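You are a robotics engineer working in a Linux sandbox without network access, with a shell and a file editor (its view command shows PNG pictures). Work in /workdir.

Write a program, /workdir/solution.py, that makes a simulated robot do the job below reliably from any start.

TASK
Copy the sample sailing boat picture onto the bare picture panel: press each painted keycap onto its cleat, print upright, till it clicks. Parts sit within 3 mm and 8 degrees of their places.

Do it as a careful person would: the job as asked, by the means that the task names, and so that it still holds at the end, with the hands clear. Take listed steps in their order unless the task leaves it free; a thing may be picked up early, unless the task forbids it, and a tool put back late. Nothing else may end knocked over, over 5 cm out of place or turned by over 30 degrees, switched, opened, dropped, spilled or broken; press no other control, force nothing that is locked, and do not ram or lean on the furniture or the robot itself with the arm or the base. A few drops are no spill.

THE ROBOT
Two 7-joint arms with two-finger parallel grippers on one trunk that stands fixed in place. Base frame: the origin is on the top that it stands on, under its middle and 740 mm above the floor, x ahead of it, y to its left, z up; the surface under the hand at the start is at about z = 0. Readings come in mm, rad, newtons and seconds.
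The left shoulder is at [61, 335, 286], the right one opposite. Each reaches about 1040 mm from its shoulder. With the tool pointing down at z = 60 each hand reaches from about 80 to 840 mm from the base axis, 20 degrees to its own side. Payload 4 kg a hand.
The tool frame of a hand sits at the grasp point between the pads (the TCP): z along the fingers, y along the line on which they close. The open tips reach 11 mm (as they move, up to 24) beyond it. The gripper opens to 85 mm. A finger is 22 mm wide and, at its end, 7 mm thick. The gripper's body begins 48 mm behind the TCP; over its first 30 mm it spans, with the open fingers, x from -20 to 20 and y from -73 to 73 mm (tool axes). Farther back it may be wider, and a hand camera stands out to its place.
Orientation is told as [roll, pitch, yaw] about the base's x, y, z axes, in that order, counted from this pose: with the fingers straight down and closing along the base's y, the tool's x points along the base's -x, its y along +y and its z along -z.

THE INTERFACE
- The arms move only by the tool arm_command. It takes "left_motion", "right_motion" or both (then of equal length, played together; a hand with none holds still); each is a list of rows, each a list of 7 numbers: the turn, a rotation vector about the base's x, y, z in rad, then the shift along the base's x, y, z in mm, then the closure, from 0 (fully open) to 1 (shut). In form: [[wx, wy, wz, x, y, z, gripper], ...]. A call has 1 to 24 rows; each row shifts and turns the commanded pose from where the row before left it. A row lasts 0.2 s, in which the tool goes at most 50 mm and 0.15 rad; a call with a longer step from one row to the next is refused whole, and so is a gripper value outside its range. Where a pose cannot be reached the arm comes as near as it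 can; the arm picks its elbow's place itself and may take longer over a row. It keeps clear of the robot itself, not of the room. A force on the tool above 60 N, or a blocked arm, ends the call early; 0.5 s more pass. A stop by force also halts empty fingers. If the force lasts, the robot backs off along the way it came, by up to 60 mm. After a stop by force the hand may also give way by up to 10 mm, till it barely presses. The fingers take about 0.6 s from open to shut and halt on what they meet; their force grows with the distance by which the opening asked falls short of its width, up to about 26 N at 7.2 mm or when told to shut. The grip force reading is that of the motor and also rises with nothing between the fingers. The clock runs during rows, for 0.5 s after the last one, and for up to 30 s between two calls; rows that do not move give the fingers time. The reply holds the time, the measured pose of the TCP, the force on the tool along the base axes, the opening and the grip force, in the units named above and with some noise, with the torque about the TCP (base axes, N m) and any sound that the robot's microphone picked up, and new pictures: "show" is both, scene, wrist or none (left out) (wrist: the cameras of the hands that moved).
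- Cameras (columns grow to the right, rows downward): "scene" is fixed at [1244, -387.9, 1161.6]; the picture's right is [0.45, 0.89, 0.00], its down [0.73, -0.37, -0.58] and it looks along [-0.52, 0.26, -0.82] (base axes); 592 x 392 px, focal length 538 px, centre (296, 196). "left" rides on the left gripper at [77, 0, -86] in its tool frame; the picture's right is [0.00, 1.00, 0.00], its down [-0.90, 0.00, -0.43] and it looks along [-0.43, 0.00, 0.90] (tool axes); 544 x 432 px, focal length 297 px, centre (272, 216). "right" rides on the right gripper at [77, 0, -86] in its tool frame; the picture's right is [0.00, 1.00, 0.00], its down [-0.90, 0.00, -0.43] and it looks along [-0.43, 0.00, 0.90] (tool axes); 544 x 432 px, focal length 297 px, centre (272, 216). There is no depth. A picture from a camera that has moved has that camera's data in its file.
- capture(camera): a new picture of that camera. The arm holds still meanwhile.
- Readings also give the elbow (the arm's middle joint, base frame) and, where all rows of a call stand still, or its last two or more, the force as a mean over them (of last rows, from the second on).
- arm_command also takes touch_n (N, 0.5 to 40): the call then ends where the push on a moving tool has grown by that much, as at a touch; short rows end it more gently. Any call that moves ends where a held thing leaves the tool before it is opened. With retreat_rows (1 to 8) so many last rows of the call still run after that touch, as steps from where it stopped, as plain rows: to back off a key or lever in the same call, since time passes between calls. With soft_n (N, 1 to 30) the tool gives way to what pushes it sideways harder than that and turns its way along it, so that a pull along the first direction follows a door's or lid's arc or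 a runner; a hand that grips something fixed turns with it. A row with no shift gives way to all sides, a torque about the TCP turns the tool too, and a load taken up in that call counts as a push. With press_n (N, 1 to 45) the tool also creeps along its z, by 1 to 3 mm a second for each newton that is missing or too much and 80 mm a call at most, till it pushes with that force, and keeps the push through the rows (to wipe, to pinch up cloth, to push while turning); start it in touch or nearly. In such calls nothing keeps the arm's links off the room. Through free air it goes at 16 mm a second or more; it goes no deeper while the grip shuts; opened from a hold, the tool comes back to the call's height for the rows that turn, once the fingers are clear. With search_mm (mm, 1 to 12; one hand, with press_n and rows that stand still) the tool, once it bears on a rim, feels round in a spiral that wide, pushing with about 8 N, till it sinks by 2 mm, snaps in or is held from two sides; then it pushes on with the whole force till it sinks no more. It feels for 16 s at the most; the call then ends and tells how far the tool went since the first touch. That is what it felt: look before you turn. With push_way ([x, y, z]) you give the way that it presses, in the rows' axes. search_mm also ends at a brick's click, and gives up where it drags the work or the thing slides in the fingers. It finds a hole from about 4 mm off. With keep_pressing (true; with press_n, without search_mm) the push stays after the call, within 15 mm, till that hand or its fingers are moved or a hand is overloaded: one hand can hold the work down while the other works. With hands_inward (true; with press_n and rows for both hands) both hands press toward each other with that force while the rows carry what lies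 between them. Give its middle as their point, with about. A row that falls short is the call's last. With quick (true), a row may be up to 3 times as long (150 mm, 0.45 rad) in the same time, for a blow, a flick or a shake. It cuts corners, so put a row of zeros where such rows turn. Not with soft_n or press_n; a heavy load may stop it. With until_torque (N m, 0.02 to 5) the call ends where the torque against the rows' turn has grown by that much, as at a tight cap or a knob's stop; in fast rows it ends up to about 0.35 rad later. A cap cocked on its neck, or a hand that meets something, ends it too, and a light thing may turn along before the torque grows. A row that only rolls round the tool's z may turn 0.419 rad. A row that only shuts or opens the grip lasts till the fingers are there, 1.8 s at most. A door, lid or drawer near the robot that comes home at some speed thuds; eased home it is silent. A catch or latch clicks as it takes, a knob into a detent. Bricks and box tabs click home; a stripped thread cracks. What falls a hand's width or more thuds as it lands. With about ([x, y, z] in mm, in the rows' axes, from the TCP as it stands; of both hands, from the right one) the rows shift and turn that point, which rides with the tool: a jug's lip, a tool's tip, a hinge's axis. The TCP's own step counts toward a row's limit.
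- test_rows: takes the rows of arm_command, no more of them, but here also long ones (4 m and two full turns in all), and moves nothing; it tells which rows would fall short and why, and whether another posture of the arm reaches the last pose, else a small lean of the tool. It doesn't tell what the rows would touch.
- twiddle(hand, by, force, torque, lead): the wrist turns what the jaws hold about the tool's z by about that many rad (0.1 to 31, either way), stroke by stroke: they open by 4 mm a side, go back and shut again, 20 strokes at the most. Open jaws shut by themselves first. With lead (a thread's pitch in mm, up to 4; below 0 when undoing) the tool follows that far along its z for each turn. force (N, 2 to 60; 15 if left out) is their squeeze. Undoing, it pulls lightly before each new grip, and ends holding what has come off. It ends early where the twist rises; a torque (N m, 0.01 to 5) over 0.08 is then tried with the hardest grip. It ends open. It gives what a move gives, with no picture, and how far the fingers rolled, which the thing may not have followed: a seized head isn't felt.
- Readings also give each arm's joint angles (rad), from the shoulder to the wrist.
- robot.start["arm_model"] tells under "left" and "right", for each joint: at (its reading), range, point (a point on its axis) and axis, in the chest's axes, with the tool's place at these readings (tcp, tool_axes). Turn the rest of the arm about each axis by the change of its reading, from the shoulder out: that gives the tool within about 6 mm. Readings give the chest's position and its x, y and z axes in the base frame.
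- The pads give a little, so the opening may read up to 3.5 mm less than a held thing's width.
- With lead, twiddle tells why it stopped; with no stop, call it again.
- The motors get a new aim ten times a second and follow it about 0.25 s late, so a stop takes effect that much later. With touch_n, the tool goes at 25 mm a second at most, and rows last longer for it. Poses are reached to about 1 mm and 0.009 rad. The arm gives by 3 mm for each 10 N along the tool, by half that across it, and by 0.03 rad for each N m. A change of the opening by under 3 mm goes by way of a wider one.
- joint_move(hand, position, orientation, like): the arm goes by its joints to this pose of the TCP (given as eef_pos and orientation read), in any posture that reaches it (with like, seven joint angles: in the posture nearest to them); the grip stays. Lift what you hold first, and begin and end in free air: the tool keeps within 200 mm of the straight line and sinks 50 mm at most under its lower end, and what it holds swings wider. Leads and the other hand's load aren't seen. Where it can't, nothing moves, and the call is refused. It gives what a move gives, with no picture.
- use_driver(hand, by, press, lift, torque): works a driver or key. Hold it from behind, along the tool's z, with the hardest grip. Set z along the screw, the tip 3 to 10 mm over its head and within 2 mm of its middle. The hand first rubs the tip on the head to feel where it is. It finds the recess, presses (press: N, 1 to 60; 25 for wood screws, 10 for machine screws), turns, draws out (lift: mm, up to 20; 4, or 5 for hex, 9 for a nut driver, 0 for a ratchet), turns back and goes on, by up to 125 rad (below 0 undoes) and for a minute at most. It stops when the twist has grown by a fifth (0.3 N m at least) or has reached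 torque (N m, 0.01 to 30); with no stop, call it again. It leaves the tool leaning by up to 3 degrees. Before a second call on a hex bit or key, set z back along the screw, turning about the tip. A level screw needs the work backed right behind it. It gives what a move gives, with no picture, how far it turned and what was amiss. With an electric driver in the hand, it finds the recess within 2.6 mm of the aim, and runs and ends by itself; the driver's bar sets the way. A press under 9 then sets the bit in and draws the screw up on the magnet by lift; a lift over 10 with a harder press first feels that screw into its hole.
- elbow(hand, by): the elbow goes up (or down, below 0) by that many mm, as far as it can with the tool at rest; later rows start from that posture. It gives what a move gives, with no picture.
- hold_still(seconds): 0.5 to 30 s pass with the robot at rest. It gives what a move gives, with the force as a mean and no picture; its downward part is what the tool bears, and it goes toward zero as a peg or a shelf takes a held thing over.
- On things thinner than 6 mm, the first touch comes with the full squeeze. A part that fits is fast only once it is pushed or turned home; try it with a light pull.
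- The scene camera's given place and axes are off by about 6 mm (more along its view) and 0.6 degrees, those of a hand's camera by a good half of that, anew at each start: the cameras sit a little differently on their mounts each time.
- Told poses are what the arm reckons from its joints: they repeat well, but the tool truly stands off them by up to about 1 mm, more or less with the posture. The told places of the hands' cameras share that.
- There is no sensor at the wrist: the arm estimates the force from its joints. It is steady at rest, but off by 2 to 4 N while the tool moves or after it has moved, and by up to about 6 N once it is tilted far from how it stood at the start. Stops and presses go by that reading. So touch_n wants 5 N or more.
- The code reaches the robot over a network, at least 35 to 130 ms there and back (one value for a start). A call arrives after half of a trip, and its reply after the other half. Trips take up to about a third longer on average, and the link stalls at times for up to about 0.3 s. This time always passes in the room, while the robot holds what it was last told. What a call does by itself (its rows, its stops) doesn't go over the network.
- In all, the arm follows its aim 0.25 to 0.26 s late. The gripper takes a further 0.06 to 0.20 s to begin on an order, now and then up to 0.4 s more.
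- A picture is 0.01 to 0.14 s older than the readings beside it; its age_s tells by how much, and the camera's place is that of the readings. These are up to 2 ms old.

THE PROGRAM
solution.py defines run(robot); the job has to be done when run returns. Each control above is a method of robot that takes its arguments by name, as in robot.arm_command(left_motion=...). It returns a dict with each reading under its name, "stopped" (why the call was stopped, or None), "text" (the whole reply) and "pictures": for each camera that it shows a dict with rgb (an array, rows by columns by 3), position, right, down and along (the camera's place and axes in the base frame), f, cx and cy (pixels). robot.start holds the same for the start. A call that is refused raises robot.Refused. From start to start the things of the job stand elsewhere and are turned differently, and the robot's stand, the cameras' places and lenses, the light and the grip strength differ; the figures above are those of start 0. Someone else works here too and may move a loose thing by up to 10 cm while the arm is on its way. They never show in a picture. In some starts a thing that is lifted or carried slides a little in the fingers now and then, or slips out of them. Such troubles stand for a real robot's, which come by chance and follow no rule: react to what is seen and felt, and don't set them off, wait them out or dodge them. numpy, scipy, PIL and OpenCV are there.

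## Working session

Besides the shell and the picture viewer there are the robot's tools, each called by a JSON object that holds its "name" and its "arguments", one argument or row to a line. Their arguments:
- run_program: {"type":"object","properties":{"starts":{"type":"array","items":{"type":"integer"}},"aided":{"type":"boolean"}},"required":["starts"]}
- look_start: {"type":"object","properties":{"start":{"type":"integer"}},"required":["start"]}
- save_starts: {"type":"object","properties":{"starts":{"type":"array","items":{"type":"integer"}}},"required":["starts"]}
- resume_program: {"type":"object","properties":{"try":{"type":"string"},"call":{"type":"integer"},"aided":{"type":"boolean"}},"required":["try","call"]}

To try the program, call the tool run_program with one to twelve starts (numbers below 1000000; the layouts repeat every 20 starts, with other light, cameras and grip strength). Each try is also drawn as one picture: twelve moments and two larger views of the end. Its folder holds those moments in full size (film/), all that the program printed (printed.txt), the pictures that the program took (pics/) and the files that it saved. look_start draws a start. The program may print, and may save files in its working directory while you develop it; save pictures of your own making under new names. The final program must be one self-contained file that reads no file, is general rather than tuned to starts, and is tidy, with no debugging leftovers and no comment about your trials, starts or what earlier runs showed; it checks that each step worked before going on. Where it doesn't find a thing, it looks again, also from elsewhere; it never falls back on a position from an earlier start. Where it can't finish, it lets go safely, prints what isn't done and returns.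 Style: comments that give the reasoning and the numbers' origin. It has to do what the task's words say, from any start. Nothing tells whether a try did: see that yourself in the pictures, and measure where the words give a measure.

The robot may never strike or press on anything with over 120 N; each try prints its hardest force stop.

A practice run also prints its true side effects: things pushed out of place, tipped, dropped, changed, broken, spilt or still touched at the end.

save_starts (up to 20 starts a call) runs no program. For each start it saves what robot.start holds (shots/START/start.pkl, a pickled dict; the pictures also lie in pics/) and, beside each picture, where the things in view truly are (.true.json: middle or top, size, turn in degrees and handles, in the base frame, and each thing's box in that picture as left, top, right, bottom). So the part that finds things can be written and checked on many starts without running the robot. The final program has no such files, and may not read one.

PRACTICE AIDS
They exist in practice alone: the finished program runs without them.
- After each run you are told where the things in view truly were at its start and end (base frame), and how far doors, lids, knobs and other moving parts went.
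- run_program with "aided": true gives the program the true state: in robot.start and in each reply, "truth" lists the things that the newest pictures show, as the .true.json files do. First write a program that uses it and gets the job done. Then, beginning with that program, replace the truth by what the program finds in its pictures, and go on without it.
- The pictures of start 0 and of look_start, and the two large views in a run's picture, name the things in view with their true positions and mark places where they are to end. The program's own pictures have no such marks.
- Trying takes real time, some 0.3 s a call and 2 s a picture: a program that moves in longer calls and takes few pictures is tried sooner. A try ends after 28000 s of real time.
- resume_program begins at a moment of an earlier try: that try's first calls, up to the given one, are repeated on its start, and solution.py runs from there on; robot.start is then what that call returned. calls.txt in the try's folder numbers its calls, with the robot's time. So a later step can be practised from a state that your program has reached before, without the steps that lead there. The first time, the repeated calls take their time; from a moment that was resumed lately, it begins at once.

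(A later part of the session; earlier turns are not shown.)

```bash
cd /workdir && cat src/50_arm.py src/55_hold.py
```

```text
# ---------------------------------------------------------------------------------------------
# Room for the hand, and the arms
# ---------------------------------------------------------------------------------------------

FULL_OPENING = 85.0
PAD_HALF_WIDTH = 11.0
FINGERS_DOWN = np.diag([-1.0, 1.0, -1.0])           # the tool's axes at roll = pitch = yaw = 0
WRIST_BEHIND = 309.5            # from the TCP back to the wrist's middle, by the arm model
WRIST_RANGE = (262.0, 722.0)    # from the shoulder; the elbow's stops lie at 245 and 735
JOINT_MARGIN = 0.08             # four times the error of the foreseen joint angles
LINK_RADII = np.array([65, 75, 88, 60, 55, 55, 55, 60])     # upper arm, wide elbow, forearm
ROW_SHIFT, ROW_TURN = 45.0, 0.14                    # a little under the limits of a row
# A finger's thickness at heights above its tip, from the hand camera's picture of it.
FINGER_PROFILE = ((0, 7.5), (4, 8), (9, 11), (15, 12), (22, 13), (30, 16), (38, 21))
# The rest of the hand as balls (x, y, z, radius) in the tool's frame: linkage, body, camera, wrist.
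HAND_BALLS = np.array([[0, -53, -55, 21], [0, 53, -55, 21], [0, -25, -66, 24], [0, 25, -66, 24],
                       [0, -45, -85, 25], [0, 45, -85, 25], [0, 0, -105, 44], [0, 0, -145, 46],
                       [82, 0, -98, 32], [0, 0, -195, 80], [0, 0, -255, 55], [0, 0, -310, 65]], float)


class Setback(Exception):
    """A step did not work out; the job goes on from a new look."""


def tool_axes(yaw, pitch=0.0, roll=0.0):
    """A positive pitch leans the hand about its closing line so that its camera rises."""
    return about_z(yaw) @ about_y(pitch) @ about_x(roll) @ FINGERS_DOWN


def tool_angles(axes):
    return Rotation.from_matrix(axes @ FINGERS_DOWN).as_euler("ZYX")


def tip_reach(opening):
    """How far the tips stand beyond the TCP: on their 57 mm links 11 when open, 24.2 at most."""
    return 24.2 - 57.0 + np.sqrt(57.0 ** 2 - (opening / 2 - 6.0) ** 2)


def hand_balls(opening):
    """The whole hand as rows of x, y, z, radius; the fingers are points on their skin."""
    tip = tip_reach(opening)
    fingers = [[x, side * (opening / 2 + out), tip - height, 0]
               for side in (-1, 1) for height, thickness in FINGER_PROFILE
               for out in (0, thickness) for x in np.linspace(-1, 1, 5) * PAD_HALF_WIDTH]
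    knuckles = [[0, side * (opening / 2 + 16), tip - 52, 15] for side in (-1, 1)]
    return np.vstack([fingers, knuckles, HAND_BALLS])


class Obstacles:
    """The table top and a list of boxes, each (pose, half size)."""

    def __init__(self, boxes):
        self.origins = np.array([pose.origin for pose, _ in boxes])[:, None]
        self.axes = np.array([pose.axes for pose, _ in boxes])
        self.halves = np.array([half for _, half in boxes], float)[:, None]

    def gap(self, points, radii=0.0, table=True):
        """Least distance of these balls from any obstacle; below 0 where they overlap."""
        beyond = np.abs((points - self.origins) @ self.axes) - self.halves
        distance = (np.linalg.norm(np.maximum(beyond, 0), axis=2) + np.minimum(beyond.max(2), 0)).min(0)
        return float(np.min((np.minimum(distance, points[:, 2]) if table else distance) - radii))

    def hand_gap(self, tool, balls):
        return self.gap(tool.outer(balls[:, :3]), balls[:, 3])


def aloft(tool):
    """This pose, raised till the hand and a keycap in it pass over all that lies on the table."""
    balls = np.vstack([HAND_BALLS, [[0, 0, 18, 22], [0, 48, 3, 14], [0, -48, 3, 14]]])
    lowest = np.min(tool.outer(balls[:, :3])[:, 2] - balls[:, 3])
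    return tool.shifted(UP * max(0, FACE_Z + CAP_HEIGHT + 10 - lowest))


def steps_between(start, goal, long_way=False, shift=ROW_SHIFT):
    """Poses a row apart on the straight way to a goal; long_way yaws round the other way."""
    first = tool_angles(start.axes)
    change = wrap(tool_angles(goal.axes) - first)
    if long_way:
        change[0] -= np.copysign(2 * np.pi, change[0])
    way = goal.origin - start.origin
    swing = np.hypot(abs(change[0]) + abs(change[2]), change[1])
    count = max(1, int(np.ceil(max(length(way) / shift, swing / ROW_TURN))))
    return [Pose(start.origin + part * way, tool_axes(*(first + part * change)))
            for part in np.arange(1, count + 1) / count]


def steps_along(poses):
    return [step for a, b in zip(poses, poses[1:]) if not a.near(b, 0.01, 0.001)
            for step in steps_between(a, b)]


class Arm:
    """One arm: its readings, what it can reach, and its commands."""

    def __init__(self, robot, name):
        self.robot, self.name = robot, name
        self.side = 1 if name == "left" else -1
        self.calibration = Calibration()
        model = robot.start["arm_model"][name]
        chest = Pose(robot.start["chest position"], np.transpose(robot.start["chest axes"]))
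        self.model_angles = np.array(model["at"])
        self.model_points = chest.outer(model["point"])
        self.model_axes = np.array([chest.axes @ a / length(a) for a in model["axis"]])
        self.model_tool = chest @ Pose(model["tcp"], np.transpose(model["tool_axes"]))
        self.limits = np.array(model["range"])
        self.shoulder = self.model_points[1]
        self.clicks = 0
        self.read(robot.start)
        self.asked_opening = min(self.opening, FULL_OPENING)

    def read(self, reply):
        roll, pitch, yaw = reply[self.name + "_orientation"]
        self.tool = Pose(reply[self.name + "_eef_pos"], tool_axes(yaw, pitch, roll))
        self.joints = np.array(reply[self.name + "_joint angles"])
        self.opening = reply[self.name + "_opening"]
        self.clicks += any(word in str(reply.get("heard")) for word in ("snap", "click"))

    def chain(self, joints):
        """The tool's pose, and a point on and the direction of each joint's axis."""
        link = Pose(np.zeros(3))
        points, axes = [], []
        rotations = turn(self.model_axes * (joints - self.model_angles)[:, None])
        for point, axis, rotation in zip(self.model_points, self.model_axes, rotations):
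            points.append(link.outer(point))
            axes.append(link.axes @ axis)
            link = link @ Pose(point - rotation @ point, rotation)
        return link @ self.model_tool, np.array(points), np.array(axes)

    def step_toward(self, joints, goal, free=np.ones(7)):
        """The least change of the free joints that takes the tool to a goal close by.

        That is how the robot follows rows; it weighs a shift of a metre like a turn of a radian.
        """
        tool, points, axes = self.chain(joints)
        jacobian = np.vstack([np.cross(axes, tool.origin - points).T / 1000, axes.T]) * free
        miss = np.r_[(goal.origin - tool.origin) / 1000, cv2.Rodrigues(goal.axes @ tool.axes.T)[0][:, 0]]
        return jacobian.T @ np.linalg.solve(jacobian @ jacobian.T + 1e-5 * np.eye(6), miss)

    def stretch(self, tool):
        return length(tool.outer([0, 0, -WRIST_BEHIND]) - self.shoulder)

    def reaches(self, tool):
        return WRIST_RANGE[0] < self.stretch(tool) < WRIST_RANGE[1]

    def slack(self, joints, room):
        """How far each joint is from its margin (in 0.01 rad), and the arm and the hand from the room."""
        tool, points, _ = self.chain(joints)
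        ends = np.minimum(joints - self.limits[:, 0], self.limits[:, 1] - joints)
        links = np.vstack([np.linspace(points[1], points[3], 6)[3:], np.linspace(points[3], points[5], 6)[1:]])
        return np.r_[100 * (ends - JOINT_MARGIN), room.gap(links, LINK_RADII), room.hand_gap(tool, HAND_BALLS)]

    def foresee(self, steps, room, joints):
        """The joints after these steps, or None if they meet a joint's end or the room."""
        least = np.minimum(self.slack(joints, room) - 1, 0)         # it may leave a tight spot
        for step in steps:
            for _ in range(2):
                change = self.step_toward(joints, step)
                if np.abs(change).max() > 0.6:      # near a singular posture
                    return None
                joints = joints + change
            if np.abs(change).max() > 0.1 or np.any(self.slack(joints, room) < least):
                return None
        return joints

    def postures(self, goal):
        """Joints for a pose: first with the elbow straight up, then swung aside by the third joint."""
        out = goal.outer([0, 0, -WRIST_BEHIND]) - self.shoulder
        heading = np.arctan2(out[1], out[0]) * np.sign(self.model_axes[0, 2])
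        joints = np.array([heading, 0.6, 0, 1.5, 0, 1.0, 0])
        for swing in (0, 0.3, -0.3, 0.6, -0.6, 0.9, -0.9):
            joints[2] = swing
            for _ in range(40):
                change = self.step_toward(joints, goal, free=np.arange(7) != 2)
                joints = wrap(joints + change / max(1, np.abs(change).max() / 0.4))
                if np.abs(change).max() < 1e-3:
                    flipped = wrap(joints * [1, 1, 1, 1, 1, -1, 1] + [0, 0, 0, 0, np.pi, 0, np.pi])
                    yield from sorted((joints.copy(), flipped), key=lambda angles: abs(angles[4]))
                    break

    def can_swing(self, postures, room):
        """Whether the joints can run straight from each of these postures to the next."""
        least = np.minimum(self.slack(postures[0], room) - 1, 0)
        for a, b in zip(postures, postures[1:]):
            for joints in np.linspace(a, b, 3 + int(np.abs(b - a).max() / 0.1)):
                tool = self.chain(joints)[0]
                if np.any(self.slack(joints, room) < least) or not aloft(tool).near(tool, 5, 1):
                    return False
        return True

    def swing(self, joints):
        """Go to a posture by the joints, which is slow but undoes any twist; tells if it went."""
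        tool = self.chain(joints)[0]
        try:
            reply = self.robot.joint_move(hand=self.name, position=tool.origin.tolist(), like=joints.tolist(),
                                          orientation=tool_angles(tool.axes)[::-1].tolist())
        except self.robot.Refused:
            return False
        self.read(reply)
        if reply["stopped"]:
            raise Setback(f"the {self.name} arm stopped: {reply['stopped']}")
        return True

    def boxes(self):
        """The arm and its hand as obstacles to the other arm."""
        _, points, _ = self.chain(self.joints)
        boxes = [(self.tool @ Pose([15, 0, -160]), [100, 85, 185])]
        for a, b in ((points[1], points[3]), (points[3], points[5])):
            along = Rotation.align_vectors([b - a], [UP])[0].as_matrix()
            boxes.append((Pose((a + b) / 2, along), [55, 55, length(b - a) / 2 + 45]))
        return boxes

    def command(self, rows, **options):
        """Send rows in as few calls as may be; gives the last reply and why it ended early."""
        show = options.pop("show", None)
        for first in range(0, len(rows), 24):
            if show and first + 24 >= len(rows):
                options["show"] = show
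            try:
                reply = self.robot.arm_command(
                    **{self.name + "_motion": rows[first:first + 24]}, **options)
            except self.robot.Refused as refusal:
                raise Setback(f"the {self.name} arm refused a move: {refusal}")
            self.read(reply)
            short = [key for key in reply if key.startswith(self.name + " hand")]
            ended = reply["stopped"] or (short[0] if short else None)
            if ended:
                break
        return reply, ended

    def rows(self, steps, opening=None, rest=0):
        """Rows from the measured pose through the steps, and rest more that stand still."""
        if opening is not None:
            self.asked_opening = opening
        closure = float(np.clip(1 - self.asked_opening / FULL_OPENING, 0, 1))
        rows = [[*Rotation.from_matrix(b.axes @ a.axes.T).as_rotvec().tolist(),
                 *(b.origin - a.origin).tolist(), closure]
                for a, b in zip([self.tool] + steps, steps)]
        return rows + [[0.0] * 6 + [closure]] * rest

    def move(self, steps, opening=None, rest=0, **options):
        reply, ended = self.command(self.rows(steps, opening, rest), **options)
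        if ended:
            raise Setback(f"the {self.name} arm stopped: {ended}")
        return reply

    def look(self, steps=(), opening=None):
        """Move and take a picture; the rest lets the arm settle, as a picture is up to 0.14 s old."""
        reply = self.move(list(steps), opening, rest=2, show="wrist")
        return View(reply["pictures"][self.name], self.calibration, self.opening)

    def settle(self, goal):
        """Go to a goal close by and take out the mm or so by which the arm misses its aim.

        It overshoots small moves by half a mm, so only a part of each miss is ordered.
        """
        self.move(steps_between(self.tool, goal, shift=20), rest=1)
        for _ in range(3):
            miss = goal.origin - self.tool.origin
            if length(miss[:2]) < 0.6 and self.tool.near(goal, 1.5, 0.015):
                break
            self.move([goal.shifted(-0.35 * miss)], rest=1)

    def feel(self, shift, newtons, step):
        """Go by shift, in rows of that step, till the push has grown so much; tells if it has.

        The arm is a spring that a move winds up by what it falls short. That is taken back
        afterwards, or the hand would jump ahead when the fingers open.
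        """
        goal = self.tool.shifted(shift)
        _, ended = self.command(self.rows(steps_between(self.tool, goal, shift=step)), touch_n=newtons)
        way = shift / length(shift)
        short = (goal.origin - self.tool.origin) @ way
        if not ended and short > 1.5:
            self.move([self.tool.shifted(-short * way)])
        return bool(ended)

    def set_fingers(self, opening):
        self.move([], opening, rest=2)


# ---------------------------------------------------------------------------------------------
# Ways to hold a keycap and to set it down
# ---------------------------------------------------------------------------------------------

TIP_CLEARANCE = 3.5             # the fingertips stay so far above a keycap's lower edge
STAND_OFF = 48.0                # back from a hold, the keycap is in full view between the fingers
LEANS = (0, 0.2, -0.2, 0.35, -0.35, 0.5, -0.5, 0.65, -0.65, 0.8, 0.95)      # the camera dips below 0

# tool: where the hand takes it; grip: the keycap's pose in the tool's frame; width: between the
# shut fingers; opening: on the way in; fair: it can go onto its cleat as it is held.
Hold = namedtuple("Hold", "tool grip width opening cost fair")


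def backed_off(tool, distance=STAND_OFF):
    return tool @ Pose([0, 0, -distance])


def holds(cap):
    """All ways to take a keycap. The plainest, from above across its middle, costs least.

    Leaning lets the hand reach farther or turn a keycap over. Where the fingers cannot stand
    square to it either, they come askew and square it up as they shut.
    """
    half, axes = cap_half(cap.kind), cap.pose.axes
    upright = cap.pose.tilt < 0.8
    vertical = int(np.argmax(np.abs(axes[2])))
    down = -np.sign(axes[2, vertical]) * axes[:, vertical]
    for index, sign in itertools.product({0, 1, 2} - {vertical}, (1, -1)):
        width, across = 2 * half[index], sign * axes[:, index]
        if width > 60:
            continue
        along, spare = np.cross(down, across), max(half[3 - index - vertical] - 10, 3)
        yaw, slope = np.arctan2(-across[0], across[1]), np.arcsin(across[2])
        askew = [(slope, 0)] + [(slope / 2, 0), (0, 0)] * int(abs(slope) > 0.1)
        askew += [(0, skew) for skew in (0.3, -0.3, 0.55, -0.55, 0.75, -0.75) if abs(skew) < spare / 8]
        for (roll, skew), lean in itertools.product(askew, LEANS):
            tool = about_z(yaw + skew) @ about_x(roll) @ about_y(lean) @ FINGERS_DOWN
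            hinge = np.cross(across, tool[:, 1])
            amiss = np.arcsin(min(length(hinge), 1))
            squared = turn(hinge * amiss / max(length(hinge), 1e-9))
            slant = np.arcsin(tool[:, 2] @ squared @ along)
            # A slanting pad grips with its low corner, so that goes toward the keycap's middle.
            depth = half[vertical] - TIP_CLEARANCE - max(PAD_HALF_WIDTH * abs(np.sin(slant)) - 1, 0)
            ahead = (6 if upright else 2) * np.clip(slant / 0.5, -1, 1)
            opening = width / np.cos(amiss) + 2 * PAD_HALF_WIDTH * np.tan(abs(skew))
            for slide in np.array([0, 0.5, -0.5, 1, -1]) * spare:
                tips = cap.pose.origin + slide * along + squared @ (depth * down + ahead * along)
                pose = Pose(tips - tip_reach(width - 2) * tool[:, 2], tool)
                held = Pose(cap.pose.origin + slide * (along - squared @ along), squared @ axes)
                fair = upright and index == 1 and amiss < 0.15 and abs(slant) < 0.37 and abs(slide) < 9
                cost = (0.4 * abs(lean) + 0.6 * abs(slant) * upright + 1.5 * amiss
                        + 0.3 * abs(slide) / spare)
                yield Hold(pose, pose.inverse() @ held, width, opening, cost, fair)


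def with_room(hold, obstacles):
    """The hold with the fingers as wide and as deep as the things around allow, or None."""
    for lift, margin in itertools.product((0, 1.5, 3), (7, 4.5, 2.5)):
        tool, opening = hold.tool.shifted(lift * UP), hold.opening + 2 * margin
        stages = [(tool, opening), (tool, hold.width - 2), (backed_off(tool, 15), opening),
                  (backed_off(tool, 30), opening), (backed_off(tool), FULL_OPENING)]
        if all(obstacles.hand_gap(pose, hand_balls(width)) > 1.5 for pose, width in stages):
            return hold._replace(tool=tool, grip=tool.inverse() @ hold.tool @ hold.grip, opening=opening)
    return None


def set_down_leans(kind, grip):
    """(cost, pitch, roll) of the hand for setting down a keycap, the best outcome first.

    Let go within 30 degrees of lying on a face, it settles on that face: it balances at 50.
    Each quarter turn that is then still needed to bring its print up counts against the lean.
    """
    pitches = np.arange(-0.7, 1.06, 0.05)
    leans = [(pitch, 0.0) for pitch in pitches]
    ups = np.c_[np.sin(pitches), np.zeros(len(pitches)), -np.cos(pitches)] @ grip.axes
    options = []
    for face, quarters in enumerate((0, 2, 1, 1, 1, 1)):
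        if face in (3, 5) and kind.units > 1:       # it would not stand on its end
            continue
        off = np.arccos(np.clip(-ups @ Likeness(kind).normals[face], -1, 1))
        costs = 3 * quarters + 2 * off + 3 * np.maximum(pitches - 0.85, 0)
        options += [(cost, *lean) for cost, lean, angle in zip(costs, leans, off) if angle < 0.52]
    return sorted(options)
```

```bash
cd /workdir && cat src/60_bench.py src/70_stock.py
```

```text
# ---------------------------------------------------------------------------------------------
# Getting about at the bench
# ---------------------------------------------------------------------------------------------

WALL_Y = 450.0                  # the wall behind the sample, at the table's long edge
CAMERA = np.array([77.0, 0.0, -86.0])       # tool frame
IN_SIGHT = np.array([18.0, 0.0, 70.0])      # tool frame: mid-picture, 165 mm from the camera
PANEL_RATING = 0.4              # the true pose rates 0.5 to 0.8, a wrong one under 0.3


class Bench:
    """The two arms and the large things among which they move."""

    def __init__(self, robot):
        self.robot = robot
        self.arms = [Arm(robot, "left"), Arm(robot, "right")]
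        self.parked = set()
        self.panel = self.sample = self.board = None
        self.side = 0               # +1 where the sample and the wall are on the left
        self.filled = set()

    def other(self, arm):
        return self.arms[arm is self.arms[0]]

    def tall_boxes(self):
        """The sample, its easel, the wall, and the robot's post and feet."""
        boxes = [(Pose([0, 0, 450]), [55, 55, 450])]
        boxes += [(Pose(arm.shoulder * [1, 1, 0]), [48, 48, 200]) for arm in self.arms]
        if not self.side:
            return boxes
        if self.sample:
            picture, half_width = self.sample, PANEL_SIZE[0] / 2 + 3
        else:       # not seen yet: keep off all of the place beyond the panel's head
            picture = self.panel @ Pose([0, 235, SAMPLE_Z - FACE_Z], about_x(SAMPLE_SLOPE))
            half_width = 160
        foot = level(*picture.origin[:2], 0, picture.yaw)
        return boxes + [(picture @ Pose([0, 0, -5]), [half_width, PANEL_SIZE[1] / 2 + 3, 20]),
                        (foot @ Pose([0, 15, 0]), [half_width, 102, 28]),
                        (foot @ Pose([0, 60, 0]), [half_width - 20, 50, 130]),
                        (Pose([0, self.side * (WALL_Y + 100), 0]), [2000, 100, 2000])]

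    def room(self, arm):
        """What is in the way of an arm's travel; the other arm counts unless it is yet to park."""
        other = self.other(arm)
        stays = other in self.parked or arm not in self.parked
        return Obstacles(self.tall_boxes() + (other.boxes() if stays else []))

    def posture(self, arm, goal, then=()):
        """Joints that hold the hand aloft over a goal and can go on to it and beyond; or None."""
        room = self.room(arm)
        poses = [aloft(goal), goal, *then]
        if not all(arm.reaches(pose) and room.hand_gap(pose, HAND_BALLS) > 0 for pose in poses):
            return None
        return next((joints for joints in arm.postures(poses[0]) if arm.slack(joints, room).min() > 6
                     and arm.foresee(steps_along(poses), room, joints) is not None), None)

    def straight_way(self, arm, goal, then):
        """Steps up, across and down to a goal, if they leave the arm in an easy posture."""
        first, last = aloft(arm.tool), aloft(goal)
        ways = [steps_along([arm.tool, first]) + steps_between(first, last, long_way) + steps_along([last, goal])
                for long_way in (False, True)]
        if arm.tool.near(goal, 15, 0.25):
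            ways.insert(0, steps_between(arm.tool, goal))
        for steps in ways:
            joints = arm.foresee(steps + steps_along([goal, *then]), self.room(arm), arm.joints)
            if joints is not None and abs(joints[2]) < max(1.0, abs(arm.joints[2]) + 0.1):
                return steps
        return None

    def swing_to(self, arm, posture):
        """Get into a posture: directly, from higher up, or by way of the middle of the bench."""
        room = self.room(arm)
        hubs = [next(arm.postures(Pose([x, y * arm.side, z], FINGERS_DOWN)))
                for x, y, z in ((470, 60, 200), (330, 150, 260), (440, 200, 400))]
        for hub, rise in itertools.product([None] + hubs, (5, 35, 80)):
            steps = steps_between(arm.tool, aloft(arm.tool).shifted(rise * UP))
            start = arm.foresee(steps, room, arm.joints)
            if start is None:
                continue
            # The hand's turn may be made before the hub, after it, or half and half.
            paths = [[posture]] if hub is None else [
                [np.r_[hub[:6], start[6] + part * (posture[6] - start[6])], posture] for part in (0.5, 0, 1)]
            for path in paths:
                if arm.can_swing([start, *path], room):
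                    arm.move(steps)
                    if all(arm.swing(joints) for joints in path):
                        return True
                    break
        return False

    def way_to(self, arm, goals, then=()):
        """Steps to the first of these goals that the arm can get to, and from there through then.

        Where there is no straight way, the arm first swings over the goal by its joints.
        """
        for goal in itertools.islice(goals, 12):
            steps = arm.reaches(goal) and self.straight_way(arm, goal, then)
            if steps:
                return steps
            posture = self.posture(arm, goal, then)
            if posture is not None and self.swing_to(arm, posture):
                return steps_between(arm.tool, goal)
        raise Setback(f"no way for the {arm.name} arm")

    def yaws_near(self, arm, count=12):
        """Yaws all round, those nearest to the hand's own first."""
        turns = sorted(wrap(np.arange(count) * 2 * np.pi / count), key=abs)
        return tool_angles(arm.tool.axes)[0] + np.array(turns)

    def park(self, arm):
        """Raise the hand on its own side, above the sample and above the other arm's wrist."""
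        if arm not in self.parked:
            arm.move(self.way_to(arm, [Pose([440, 290 * arm.side, 470], tool_axes(yaw))
                                       for yaw in self.yaws_near(arm)]))
            self.parked.add(arm)

    def engage(self, arm):
        """One arm works at a time."""
        self.park(self.other(arm))
        self.parked.discard(arm)

    def look_from(self, arm, goals, then=()):
        self.engage(arm)
        return arm.look(self.way_to(arm, goals, then), FULL_OPENING)

    def sight_poses(self, arm, point, yaws):
        """Poses from which the hand camera sees a point close up, the most upright first.

        The hand leans toward the shoulder for a far point, and away from it for a near one.
        """
        out = (point - arm.shoulder) * [1, 1, 0]
        hinge = np.cross(out, UP) / length(out) * (1 if length(out) > 450 else -1)
        for lean, yaw in itertools.product((0, 0.25, 0.45, 0.6, 0.75), yaws):
            axes = turn(lean * hinge) @ tool_axes(yaw)
            pose = Pose(point - axes @ IN_SIGHT, axes)
            pose = pose.shifted(UP * max(0, 72 + 40 * lean - pose.origin[2]))   # clear of the panel
            ray = point - pose.outer(CAMERA)
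            if arm.reaches(pose) and ray[2] < -0.6 * length(ray):               # not too flat
                yield pose

    def find_panel(self, views):
        panel, rating = spot_panel(views, self.filled)
        if rating > PANEL_RATING:
            self.panel = panel
        return rating > PANEL_RATING

    def seek_panel(self, arm):
        """Look for the panel from high up, at one place after the other."""
        self.engage(arm)
        for x, y in ((500, 0), (400, 60), (620, -60), (620, 60), (400, -60)):
            view = arm.look(self.way_to(arm, [Pose([x, y, 300], tool_axes(yaw)) for yaw in self.yaws_near(arm)]))
            if self.find_panel([view]):
                return
        raise Setback("the panel was not found")

    def track_panel(self, view, filled):
        """Measure the panel anew: it lies loose, and pressing shifts it a little."""
        panel, rating = climb(panel_score([view], filled), self.panel, [3, 3, 0, 0, 0, 0.015], 5, 40)
        if rating < PANEL_RATING:
            return False
        self.panel, _ = fit_outlines([view], panel, panel_solids(filled), (4, 2, 2))
        return True

    def circle_panel(self, arm):
        """Pictures of the cleats from four sides, places and heights."""
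        views, seen = [], []
        for place in ([-45, -45, 100], [45, -45, 135], [45, 10, 100], [-45, 10, 135]):
            yaws = [yaw for yaw in self.yaws_near(arm, 4)
                    if all(abs(wrap(yaw - old)) > 0.5 for old in seen)]
            views.append(self.look_from(arm, [Pose(self.panel.outer(place), tool_axes(yaw))
                                              for yaw in [*yaws, *self.yaws_near(arm, 8)[1:]]]))
            seen.append(tool_angles(arm.tool.axes)[0])
        return views

    def calibrate(self, arm):
        """Find how the hand camera sits on its mount; gives the arm's pictures of the table.

        An error of the mount turns with the hand while the panel stays, so both can be told.
        """
        for _ in range(3):
            close, wide = self.circle_panel(arm), self.sweep(arm)
            panel, _ = climb(panel_score(close, self.filled), self.panel, [5, 5, 0, 0, 0, 0.02], 6, 40)
            panel, share = fit_outlines(close + wide[1:4], panel, panel_solids(self.filled),
                                        (9, 6, 4, 2, 2), calibrate=True)
            if share > 0.6:         # 0.8 is usual
                self.panel = panel
                return wide
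            arm.calibration.mount[:] = 0
            self.seek_panel(arm)
        raise Setback(f"the {arm.name} camera's pictures of the panel do not agree")

    def find_board(self, views):
        """Find the grey board, and by it each hand camera's colour cast."""
        board, rating = spot_board(views, self.panel, self.side)
        if rating < PANEL_RATING:
            return False
        self.board = board
        flat = grid(np.linspace(-380, 380, 60), np.linspace(-140, 140, 20))
        points = board.outer(np.c_[flat, np.zeros(len(flat))])
        points = points[np.abs(self.panel.inner(points)[:, 0]) > 170]
        for arm in self.arms:
            own = [(view, view.project(points)) for view in views if view.grey is arm.calibration.grey]
            arm.calibration.grey[:] = np.median(np.vstack(
                [sample(np.dstack(view.tones[1:]), pixels)[view.shows(pixels)] for view, pixels in own]), 0)
        return True

    def get_bearings(self):
        """Find the large things and calibrate the cameras; gives pictures of the whole table."""
        views = [View(picture, Calibration(), None if name == "scene" else FULL_OPENING)
                 for name, picture in self.robot.start["pictures"].items()]
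        if not self.find_panel(views):
            self.seek_panel(min(self.arms, key=lambda arm: abs(arm.tool.origin[1])))
        self.side = 1 if np.cos(self.panel.yaw) > 0 else -1     # the panel's head is toward the sample
        self.find_sample()
        arms = self.arms[::-self.side]
        views = [view for arm in arms for view in self.calibrate(arm)]
        if not self.find_board(views):
            views = [view for arm in arms for view in self.sweep(arm, [0, 0, 50])]
            if not self.find_board(views):
                raise Setback("the work board was not found")
        return views

    def find_sample(self):
        arm = self.arms[self.side > 0]
        facing = tool_axes(self.side * np.pi / 2, -0.45)
        for x, y, z in ((0, 90, 250), (-60, 40, 280), (60, 0, 280)):
            place = [self.panel.origin[0] + x, self.side * y, z]
            view = self.look_from(arm, [Pose(place, facing)])
            sample_pose, rating = spot_sample(view, self.side)
            if rating > PANEL_RATING:
                self.sample = sample_pose
                return view
        raise Setback("the sample was not found")

    def sweep(self, arm, shift=(0, 0, 0)):
        """Overlapping pictures, at about a pixel a mm, of this arm's half of the table."""
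        y = (110 if arm.side == self.side else 170) * arm.side
        stations = [Pose(np.add([x, y, 200], shift), tool_axes(0, pitch))
                    for x, pitch in ((200, 0.1), (350, 0), (500, 0), (650, -0.05), (770, -0.25))]
        return [self.look_from(arm, [pose, pose.shifted([-40, 0, 0])]) for pose in stations[::-1]]


# ---------------------------------------------------------------------------------------------
# Keeping track of the loose keycaps
# ---------------------------------------------------------------------------------------------

CAP_RATING = 0.3                # a keycap at its true pose rates 0.5 to 0.85


class Stock(Bench):
    """The bench with the keycaps that lie about on it."""

    def __init__(self, robot):
        super().__init__(robot)
        self.loose = []

    def panel_boxes(self):
        body = (self.panel @ Pose([0, 0, -PANEL_SIZE[2] / 2]), PANEL_SIZE / 2 + [1, 1, 0])
        bars = [(self.panel @ Pose(middle), half + [1, 1, 0]) for middle, half in frame_bars()]
        mounted = [(self.panel @ seat(slot), cap_half(slot.kind) - [CAP_TAPER, CAP_TAPER, 0])
                   for slot in self.filled]
        cleats = [(self.panel @ Pose([slot.x, slot.y, 0]), [*cap_half(slot.kind)[:2] - CLEAT_INSET, CLEAT_HEIGHT])
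                  for slot in SLOTS]
        return [body] + bars + mounted + cleats

    def clutter(self, without=None):
        """Boxes round all that stands or lies on the table and the board."""
        return self.tall_boxes() + self.panel_boxes() + [
            (cap.pose, cap_half(cap.kind) + [0.5, 0.5, 0]) for cap in self.loose if cap is not without]

    def obstacles(self, without=None):
        board = (self.board @ Pose([0, 0, -BOARD_SIZE[2] / 2]), BOARD_SIZE / 2 + [0.5, 0.5, 0])
        return Obstacles(self.clutter(without) + [board])

    def ground(self, points):
        """The height of the table, the board or the panel under each of these points."""
        def over(thing, size):
            return np.all(np.abs(thing.inner(points)[..., :2]) < size[:2] / 2, axis=-1)

        return np.maximum(FACE_Z * over(self.panel, PANEL_SIZE), BOARD_SIZE[2] * over(self.board, BOARD_SIZE))

    def is_level(self, place, reach):
        return np.ptp(self.ground(place + rectangle(reach, reach, 0))) == 0

    def mask(self, view):
        """Mark the things in a picture that have the keycaps' colours but are no loose keycaps."""
        for pose, half in self.tall_boxes()[:-1]:
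            view.mark_known(pose.outer(box_corners(half)))
        for middle, half in frame_bars():
            view.mark_known(self.panel.outer(middle + box_corners(half + 1.5)))
        view.mark_known(self.panel.outer(MAST * [2, 1, 1]))
        for slot in self.filled:
            view.mark_known((self.panel @ seat(slot)).outer(box_corners(cap_half(slot.kind) + 1)))

    def in_full_view(self, view, cap):
        pixels = view.project(cap.pose.outer(cap_corners(cap.kind)))
        sight = np.linspace(cap.pose.origin, view.camera.origin, 40)
        return bool(view.shows(pixels).all()) and Obstacles(self.clutter(cap)).gap(sight) > 0

    def take_stock(self, view):
        """Bring the list of loose keycaps up to date with a picture."""
        self.mask(view)
        self.loose = [cap for cap in self.loose
                      if not self.in_full_view(view, cap) or paint_share(view, cap.kind, cap.pose) > 0.15]
        for blob in find_blobs(view):
            place = view.on_plane(blob.pixel, CAP_HEIGHT)
            on_table = 20 < place[0] < 1020 and -380 < self.side * place[1] < WALL_Y - 20
            if not on_table or length(place - view.camera.origin) > 480:     # beyond, a keycap is 10 pixels
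                continue
            # Glare makes a white patch on any paint.
            listed = [Likeness(cap.kind).rating(view, cap.pose) for cap in self.loose
                      if blob.paint in (cap.kind.paint, "white") and self.covers(view, cap, blob.pixel)]
            if listed and (max(listed) > CAP_RATING or not view.shows(blob.hull, 3).all()):
                continue
            cap = fit_cap([view], blob, self.ground)
            if cap.rating > CAP_RATING + 0.1:
                self.note(cap)

    @staticmethod
    def covers(view, cap, pixel):
        outline = cv2.convexHull(view.project(cap.pose.outer(cap_corners(cap.kind))).astype(np.float32))
        return cv2.pointPolygonTest(outline, tuple(map(float, pixel)), False) >= 0

    def note(self, cap):
        """List a keycap in place of any that was thought to lie there."""
        def within(a, b):
            return np.all(np.abs(b.pose.inner(a.pose.origin)) < cap_half(b.kind) + 3)

        self.loose = [old for old in self.loose if not (within(old, cap) or within(cap, old))] + [cap]

    def forget(self, cap):
        self.loose = [old for old in self.loose if old is not cap]

    def identify(self, views, cap):
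        """Measure anew the keycap of this paint that lies nearest to where cap was seen."""
        self.take_stock(views[0])
        expected = views[0].project(cap.pose.origin)
        blobs = [blob for blob in find_blobs(views[0]) if blob.paint == cap.kind.paint
                 and length(blob.pixel - expected) < 40 + cap_half(cap.kind)[0]]
        self.forget(cap)
        if blobs:
            blob = min(blobs, key=lambda blob: length(blob.pixel - expected))
            found = fit_cap(views, blob, self.ground)
            if found.rating > CAP_RATING:
                self.note(found)
                return found
        return None

    def free_spots(self, arm, kind):
        """Level places with room round them, best where the arm can lean every way."""
        clutter, reach = Obstacles(self.clutter()), cap_half(kind)[0]
        spots = []
        for x, y in grid(range(200, 720, 25), range(-280, 200, 25)):
            spot = np.array([x, self.side * y, 0.0])
            spot[2] = self.ground(spot)
            room = clutter.gap(spot[None] + 10 * UP, table=False) - reach
            if self.is_level(spot, reach + 20) and spot[2] < FACE_Z and room > 20:
                spots.append((abs(length((spot - arm.shoulder)[:2]) - 480) - 2 * min(room, 100), spot))
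        chosen = []
        for _, spot in sorted(spots, key=lambda pair: pair[0]):
            if all(length(spot - other) > 60 for other in chosen):
                chosen.append(spot)
        return chosen[:6]
```

```bash
cd /workdir && cat src/80_job.py; cat devlog.py; cat build.sh
```

```text
# ---------------------------------------------------------------------------------------------
# The job
# ---------------------------------------------------------------------------------------------

TOUCH = 6.0                     # N; the force reading strays by up to 4 while the tool moves
PRESSES = (26.0, 35.0)          # N; a keycap clicks at 13 to 25
GIVE = 0.75                     # mm a newton that the arm has to be ordered into a press
RELEASE_OPENING = 21.5          # clear of the keycap and of its neighbours in the next rows
# Where to try next if a keycap hangs on its cleat's rim; the cleat takes it from 1.5 mm off.
HOPS = ((0, 0), (1.8, 0), (-1.8, 0), (0, 1.5), (0, -1.5), (3.6, 0), (-3.6, 0))
MOST_SETBACKS = 30

Held = namedtuple("Held", "arm kind grip opening")


class Job(Stock):
    def __init__(self, robot):
        super().__init__(robot)
        self.held = None
        self.troubles = []          # the places of the keycaps with which something went wrong

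    def free_slots(self, kind):
        return [slot for slot in SLOTS if slot.kind == kind and slot not in self.filled]

    def effort(self, arm, place):
        """How awkward a place is for an arm, in mm beyond its easy reach; a change of arms counts."""
        distance = length((place - arm.shoulder)[:2])
        return max(distance - 700, 300 - distance, 0) + 40 * (arm in self.parked)

    def next_cap(self):
        """Plain cases come first, which makes room for the others, and failed ones come last."""
        def awkwardness(cap):
            failures = sum(length(cap.pose.origin - place) < 20 for place in self.troubles)
            return (min(self.effort(arm, cap.pose.origin) + 0.02 * length(cap.pose.origin - arm.shoulder)
                        for arm in self.arms) + 100 * cap.pose.tilt + 500 * failures + 2 * cap.kind.units)

        paints = {slot.kind.paint for slot in SLOTS if slot not in self.filled}
        return min((cap for cap in self.loose if cap.kind.paint in paints), key=awkwardness, default=None)

    def look_at(self, place, height=0, unlike=None):
        """A picture of a place by the arm that has it easier, from another side than unlike."""
        fixed = Obstacles(self.tall_boxes() + self.panel_boxes()[:5])

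        def suits(pose):
            camera = pose.outer(CAMERA)
            return ((unlike is None or length(camera - unlike.camera.origin) > 70)
                    and fixed.hand_gap(pose, hand_balls(FULL_OPENING)) > 5)

        def hidden(pose):
            return fixed.gap(np.linspace(place, pose.outer(CAMERA), 40)[4:], table=False) < 10

        for arm in sorted(self.arms, key=lambda arm: self.effort(arm, place)):
            poses = [pose.shifted(height * UP) for pose in self.sight_poses(arm, place, self.yaws_near(arm))]
            poses = sorted(filter(suits, poses), key=hidden)
            if any(self.posture(arm, pose) is not None for pose in poses[:12]):
                return self.look_from(arm, poses)
        raise Setback(f"no arm gets a view of {place.round()}")

    def over_seat(self, slot, grip):
        """The tool's pose that holds a keycap home on its cleat."""
        return self.panel @ seat(slot) @ grip.inverse()

    def mounting_poses(self, arm, kind, grip):
        return [self.over_seat(slot, grip) for slot in self.free_slots(kind)]

    def set_down_poses(self, arm, kind, grip):
        """Poses in which a held keycap, or else a fingertip, all but touches a free spot."""
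        obstacles, spots = self.obstacles(), self.free_spots(arm, kind)
        corners = grip.outer(cap_corners(kind))
        width = np.ptp(corners[:, 1])
        points = np.vstack([corners, hand_balls(width)[:, :3]])
        leans = set_down_leans(kind, grip)
        leans = [lean for lean in leans if lean[0] < leans[0][0] + 1][::2]
        for (_, pitch, roll), spot, yaw in itertools.product(leans, spots, self.yaws_near(arm, 8)):
            axes = tool_axes(yaw, pitch, roll)
            pose = Pose(spot - axes @ grip.origin, axes)
            pose = pose.shifted(UP * (spot[2] + 1 - pose.outer(points)[:, 2].min()))
            if (arm.reaches(pose) and obstacles.hand_gap(pose, hand_balls(width + 12)) > 0.5
                    and obstacles.hand_gap(pose, HAND_BALLS) > 4):
                yield pose

    def plan(self, cap):
        """Choose the arm, the hold, and whether the keycap goes to its cleat or first to a free spot."""
        if not self.free_slots(cap.kind):
            raise Setback(f"no cleat is free for a {cap.kind.name}")
        options = []
        for hold in holds(cap):
            arms = [arm for arm in self.arms if arm.reaches(hold.tool) and arm.reaches(backed_off(hold.tool))]
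            leans = arms and set_down_leans(cap.kind, hold.grip)
            for arm in arms:
                cost = hold.cost + 0.3 * (arm in self.parked) + 0.06 * angle_between(arm.tool.axes, hold.tool.axes)
                cost -= 0.15 * arm.tool.near(backed_off(hold.tool), 10, 0.12)
                if hold.fair:
                    options.append((cost, arm, hold, True))
                if leans:
                    options.append((cost + 1 + leans[0][0], arm, hold, False))
        obstacles, tries = self.obstacles(without=cap), Counter()
        for _, arm, hold, direct in sorted(options, key=lambda option: option[0]):
            hold = tries[arm, direct] < 25 and with_room(hold, obstacles)
            if not hold:
                continue
            tries[arm, direct] += 1
            if self.posture(arm, backed_off(hold.tool), [hold.tool, aloft(hold.tool)]) is None:
                continue
            goals = (self.mounting_poses if direct else self.set_down_poses)(arm, cap.kind, hold.grip)
            if any(self.posture(arm, goal) is not None for goal in itertools.islice(goals, 8)):
                return arm, hold, direct
        raise Setback(f"no way to take the {cap.kind.name}")

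    def study(self, cap):
        """Measure a keycap from two sides and plan; this ends with an open hand ready over it."""
        views = [self.look_at(cap.pose.origin)]
        for _ in range(6):
            newest = views[-1]
            apart = [view for view in views if length(view.camera.origin - newest.camera.origin) > 45]
            found = self.identify([newest] + apart[-1:], cap)
            if not found:
                raise Setback(f"the {cap.kind.name} is not where it was seen")
            cap, place = found, found.pose.origin
            # One picture is enough to plan by only if the keycap plainly lies flat in the open.
            plain = (cap.pose.tilt < 0.1 and cap.rating > 0.5 and self.free_slots(cap.kind)
                     and self.is_level(place, 12) and place[2] < FACE_Z)
            if apart and self.slot_under(cap):
                return cap, None
            if apart or plain:
                arm, hold, direct = self.plan(cap)
                ready = backed_off(hold.tool)
                if apart and arm.tool.near(ready, 12, 0.16):
                    return cap, (arm, hold, direct)
                if apart or length(ready.outer(CAMERA) - newest.camera.origin) > 55:
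                    views.append(self.look_from(arm, [ready], [hold.tool, aloft(hold.tool)]))
                    continue
            views.append(self.look_at(place, unlike=newest))
        raise Setback(f"the pictures of the {cap.kind.name} do not agree")

    def slot_under(self, cap):
        """The slot on whose cleat a keycap sits the right way up, if any."""
        poses = [cap.pose] if cap.kind.legend else turned_alike(cap.kind, cap.pose)
        return next((slot for slot in self.free_slots(cap.kind) for pose in poses
                     if pose.near(self.panel @ seat(slot), 3.5, 0.14)), None)

    def pick(self, arm, cap, hold):
        arm.move(steps_between(arm.tool, backed_off(hold.tool)), hold.opening, rest=2)
        if arm.feel(hold.tool.origin - arm.tool.origin, TOUCH + 2, 5):
            raise Setback(f"the fingers met something on the way to the {cap.kind.name}")
        if not arm.tool.near(hold.tool, 1.2, 0.03):
            arm.settle(hold.tool)
        arm.set_fingers(0)
        self.forget(cap)
        # The taper and the give of the pads take up to 5 mm off the width.
        if not -6 < arm.opening - hold.width < 1.5:
            arm.set_fingers(hold.opening)
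            raise Setback(f"the fingers missed the {cap.kind.name}")
        # The fingers centre the keycap between them; any other miss of the hand stays in the grip.
        grip = Pose(arm.tool.inner(hold.tool.outer(hold.grip.origin)) * [1, 0, 1], hold.grip.axes)
        self.held = Held(arm, cap.kind, grip, arm.opening)
        if arm.feel(10 * UP, TOUCH + 4, 5):
            self.let_go(hold.opening)
            raise Setback(f"the {cap.kind.name} did not come up")

    def let_go(self, opening):
        arm, self.held = self.held.arm, None
        arm.set_fingers(opening)
        arm.move(steps_between(arm.tool, arm.tool.shifted(22 * UP), shift=12))

    def set_down(self):
        """Put the held keycap on a free spot, if it can be with its print up; gives the spot."""
        arm, kind, grip, _ = self.held
        arm.move(self.way_to(arm, (pose.shifted(12 * UP) for pose in self.set_down_poses(arm, kind, grip))), rest=1)
        arm.feel(-14 * UP, TOUCH, 2)
        place = arm.tool.outer(grip.origin)
        self.let_go(arm.opening + 12)
        return place

    def carry_to_panel(self):
        """Bring the held keycap over a free cleat and measure both there; gives that slot."""
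        arm, kind, grip, first_opening = self.held
        for _ in range(3):
            poses = [pose.shifted(25 * UP) for pose in self.mounting_poses(arm, kind, grip)]
            view = arm.look(self.way_to(arm, poses))
            if self.track_panel(view, self.filled):
                break
            self.seek_panel(arm)
        else:
            raise Setback("the panel could not be measured")
        # If it has slid down in the fingers, its taper has let them shut further.
        slid = max(first_opening - arm.opening - 0.1, 0) * CAP_HEIGHT / (2 * CAP_TAPER)
        grip, rating = fit_held(view, kind, arm.tool, grip @ Pose([0, 0, -slid]))
        if rating < CAP_RATING:
            raise Setback(f"the {kind.name} does not sit in the fingers as it should")
        self.held = Held(arm, kind, grip, arm.opening)
        return min(self.free_slots(kind),
                   key=lambda slot: length(self.over_seat(slot, grip).origin - arm.tool.origin))

    def mount(self):
        """Ease the held keycap onto a free cleat and press till it clicks."""
        slot = self.carry_to_panel()
        arm, kind, grip, _ = self.held
        clicks = arm.clicks
        for hop in HOPS:
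            home = self.over_seat(slot, grip).shifted(self.panel.axes[:, :2] @ hop)
            arm.settle(home.shifted((CLEAT_HEIGHT + 3) * UP))
            arm.feel(-(CLEAT_HEIGHT + 10) * UP, TOUCH + 2, 1.5)
            if arm.clicks > clicks or arm.tool.origin[2] - home.origin[2] < CLEAT_HEIGHT / 2:
                break
            arm.move([arm.tool.shifted(4 * UP)])
        else:
            raise Setback(f"the {kind.name} does not go onto its cleat")
        for newtons in PRESSES:
            if arm.clicks == clicks:
                arm.feel(-newtons * GIVE * UP, newtons, 2)
        self.let_go(RELEASE_OPENING)
        self.confirm(arm, slot, arm.clicks > clicks)

    def press_home(self, slot):
        """Press with the shut fingertips on a keycap that sits on its cleat."""
        arm = self.working_arm()
        top = (self.panel @ seat(slot)).origin + (CAP_HEIGHT / 2 + tip_reach(0)) * UP
        steps = self.way_to(arm, [Pose(top + 8 * UP, tool_axes(self.panel.yaw + yaw)) for yaw in (0, np.pi)])
        arm.move(steps, 0)
        arm.settle(steps[-1])
        pressed = arm.feel(-(8 + PRESSES[-1] * GIVE) * UP, PRESSES[-1], 2)
        arm.move([arm.tool.shifted(15 * UP)])
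        self.confirm(arm, slot, pressed)

    def confirm(self, arm, slot, fast):
        """Count a slot as filled if its keycap is fast and is seen there, print upright."""
        view = arm.look([arm.tool.shifted(25 * UP)], FULL_OPENING)
        self.track_panel(view, self.filled | {slot})
        self.mask(view)
        cap = self.seen_on(view, slot)
        if fast and cap.rating > CAP_RATING and self.slot_under(cap) == slot:
            self.filled.add(slot)
            self.note(cap)
            self.forget(cap)
        else:
            self.note(cap)
            raise Setback(f"the {slot.kind.name} " + ("is not seen in its place" if fast else "did not click"))

    def seen_on(self, view, slot):
        likeness = Likeness(slot.kind)
        poses = turned_alike(slot.kind, self.panel @ seat(slot))
        # An X reads the same after half a turn.
        pose, _ = max((climb(likeness.score([view]), pose, [0.7, 0.7, 0, 0, 0, 0.02], 5, 30)
                       for pose in (poses[:2] if slot.kind == KEY_X else poses)), key=lambda result: result[1])
        return Cap(slot.kind, pose, likeness.rating(view, pose))

    def working_arm(self):
        return next((arm for arm in self.arms if arm not in self.parked), self.arms[self.side > 0])

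    def advance(self, cap):
        """Bring a keycap one step on: onto its cleat, or to where it is easier to take."""
        cap, plan = self.study(cap)
        if plan is None:
            self.press_home(self.slot_under(cap))
            return
        arm, hold, direct = plan
        self.pick(arm, cap, hold)
        if direct:
            self.mount()
        else:
            self.take_stock(self.look_at(self.set_down()))

    def recover(self):
        """After a setback: free the hand, raise it, and see what lies under it now."""
        arm = self.working_arm()
        if self.held and arm.opening < 6:
            self.held = None
        arm.move(steps_between(arm.tool, aloft(arm.tool), shift=15))
        if self.held:
            self.set_down()
        self.take_stock(self.look_at(arm.tool.origin * [1, 1, 0], height=110))

    def search(self, number):
        """Go over the whole table again, each time from other places."""
        self.seek_panel(self.working_arm())
        shift = ([-50, 0, 20], [40, 40, -30], [0, -40, 50])[number % 3]
        for arm in sorted(self.arms, key=lambda arm: arm in self.parked):
            for view in self.sweep(arm, shift):
                self.take_stock(view)

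    def work(self):
        for view in self.get_bearings():
            self.take_stock(view)
        searches, upset = 0, False
        while len(self.filled) < len(SLOTS) and len(self.troubles) < MOST_SETBACKS and searches < 8:
            cap = self.next_cap()
            try:
                if upset or self.held:
                    upset, cap = False, None
                    self.recover()
                elif cap:
                    self.advance(cap)
                else:
                    searches += 1
                    self.search(searches)
            except Setback as setback:
                print(f"Setback: {setback}.")
                self.troubles.append(cap.pose.origin if cap else np.zeros(3))
                upset = cap is not None

    def leave(self):
        """Put down what is still held and take the hands away."""
        if self.held:
            self.set_down()
        for arm in self.arms:
            self.park(arm)


def run(robot):
    job = Job(robot)
    for stage in (job.work, job.leave):
        try:
            stage()
        except Setback as setback:
            print(f"Cannot go on: {setback}.")
    missing = [slot.kind.name for slot in SLOTS if slot not in job.filled]
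    print("Not done: " + ", ".join(missing) if missing else "Done: all keycaps are clicked on.")


import pickle as _pk, time as _tm
LOG = []
TAG = ['']
VERBOSE = True
np.set_printoptions(precision=1, suppress=True, linewidth=200)
_f = open('trace.txt', 'w')
def _p(*a): print('%6.1f' % LOG[-1][3]['clock'], '#%d' % (len(LOG) - 1), *a, file=_f, flush=True)
class _Rec:
    def __init__(s, robot):
        s._r = robot; s.start = robot.start; s.Refused = robot.Refused
        LOG.append(('start', 'start', {}, robot.start, 0))
    def __getattr__(s, name):
        f = getattr(s._r, name)
        def g(**kw):
            t = _tm.time(); rep = f(**kw)
            LOG.append((TAG[0], name, kw, rep, _tm.time() - t))
            if rep.get('stopped') and 'as was asked' not in rep['stopped'] or rep.get('heard'): _p('   !', TAG[0], '' if 'as was asked' in str(rep.get('stopped')) else rep.get('stopped'), rep.get('heard'))
            return rep
        return g
def _show(x):
    if isinstance(x, Cap): return '%s %s yaw %.0f tilt %.0f r %.2f' % (x.kind.name, x.pose.origin, np.degrees(x.pose.yaw), np.degrees(x.pose.tilt), x.rating)
    if isinstance(x, Hold): return 'hold %s w %.0f open %.0f cost %.2f grip %s' % (np.degrees(tool_angles(x.tool.axes)), x.width, x.opening, x.cost, x.grip.origin)
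    if isinstance(x, Arm): return x.name
    if isinstance(x, Kind): return x.name
    if isinstance(x, Slot): return '%s@%.0f,%.0f' % (x.kind.name, x.x, x.y)
    if isinstance(x, Pose): return '%s zx %.1f' % (x.origin, np.degrees(x.axes[0, 2]))
    if isinstance(x, View): return 'v'
    if isinstance(x, (tuple, list)): return '(' + ', '.join(_show(y) for y in x) + ')'
    if isinstance(x, float): return '%.2f' % x
    return str(x)
STATE = []
def _state(j):
    g = lambda p: p and (p.origin, p.axes)
    return dict(n=len(LOG) - 1, panel=g(j.panel), board=g(j.board), sample=g(j.sample), side=j.side, filled=[SLOTS.index(s) for s in j.filled], parked=[a.name for a in j.parked],
                loose=[(KINDS.index(c.kind), g(c.pose), c.rating) for c in j.loose], cal={a.name: (a.calibration.mount.copy(), a.calibration.grey.copy()) for a in j.arms})
def _wrap(cls, name, after=None, tag=True):
    f = getattr(cls, name) if cls else globals()[name]
    def g(*a, **k):
        old = TAG[0]
        if tag: TAG[0] = name
        if cls and isinstance(a[0], Job): STATE.append(_state(a[0]))
        try: r = f(*a, **k)
        except Setback as e:
            if not hasattr(e, 'told'): e.told = 1; _p('SETBACK in', name, e)
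            raise
        finally: TAG[0] = old
        if after: _p(name, after(a, r))
        return r
    setattr(cls, name, g) if cls else globals().__setitem__(name, g)
def _arm(a): r = LOG[-1][3]; return '%s %s F %s open %.1f' % (a.name, a.tool.origin, np.array(r[a.name + '_contact_force']), a.opening)
_wrap(Job, 'advance', lambda a, r: 'ok filled %d loose %d\n' % (len(a[0].filled), len(a[0].loose)))
_wrap(Job, 'study', lambda a, r: _show(r))
_wrap(Job, 'identify', lambda a, r: '%d ' % len(a[1]) + _show(r), False)
_wrap(Job, 'pick', lambda a, r: _arm(a[1]))
for _n in ('mount', 'confirm', 'find_sample', 'sweep'): _wrap(Job, _n)
for _n in ('set_down', 'press_home', 'recover', 'search', 'seek_panel'): _wrap(Job, _n, lambda a, r: _arm(a[0].working_arm()) + ' %s' % np.degrees(tool_angles(a[0].working_arm().tool.axes)))
_wrap(Job, 'calibrate', lambda a, r: '%s %s' % (a[1].name, a[1].calibration.mount * [1, 1, 1, 1e3, 1e3, 1e3]))
_wrap(Job, 'seen_on', lambda a, r: '%s off %s r %.2f' % (_show(a[2]), (a[0].panel @ seat(a[2])).inner(r.pose.origin), r.rating), False)
_wrap(Job, 'track_panel', lambda a, r: '%s %s %.2f' % (r, a[0].panel.origin[:2], np.degrees(a[0].panel.yaw)), False)
def _true(T):
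    tr = LOG[-1][3].get('truth') or []
    t = min(tr, key=lambda t: length(T.outer([0, 0, 22]) - t['centre']), default=None)
    return ' TRUE %s tilt %s' % (T.inner(t['centre']), t['tilt']) if t and length(T.outer([0, 0, 22]) - t['centre']) < 15 else ''
_wrap(None, 'fit_held', lambda a, r: _show(a[3]) + ' -> ' + _show(r) + _true(a[2]), False)
_wrap(Arm, 'feel', lambda a, r: '%.0fN %s %s' % (a[2], r, _arm(a[0])), False)
_wrap(Arm, 'swing', lambda a, r: '%s %s %s' % (a[0].name, r, a[1]), False)
_run = run
def run(robot):
    t = _tm.time()
    try: _run(_Rec(robot))
    finally:
        _pk.dump(LOG, open('log.pkl', 'wb')); _pk.dump(STATE, open('state.pkl', 'wb'))
        print('real %.0f s, in calls %.0f s' % (_tm.time() - t, sum(l[4] for l in LOG)))
cat src/*.py $1 devlog.py > solution.py
```

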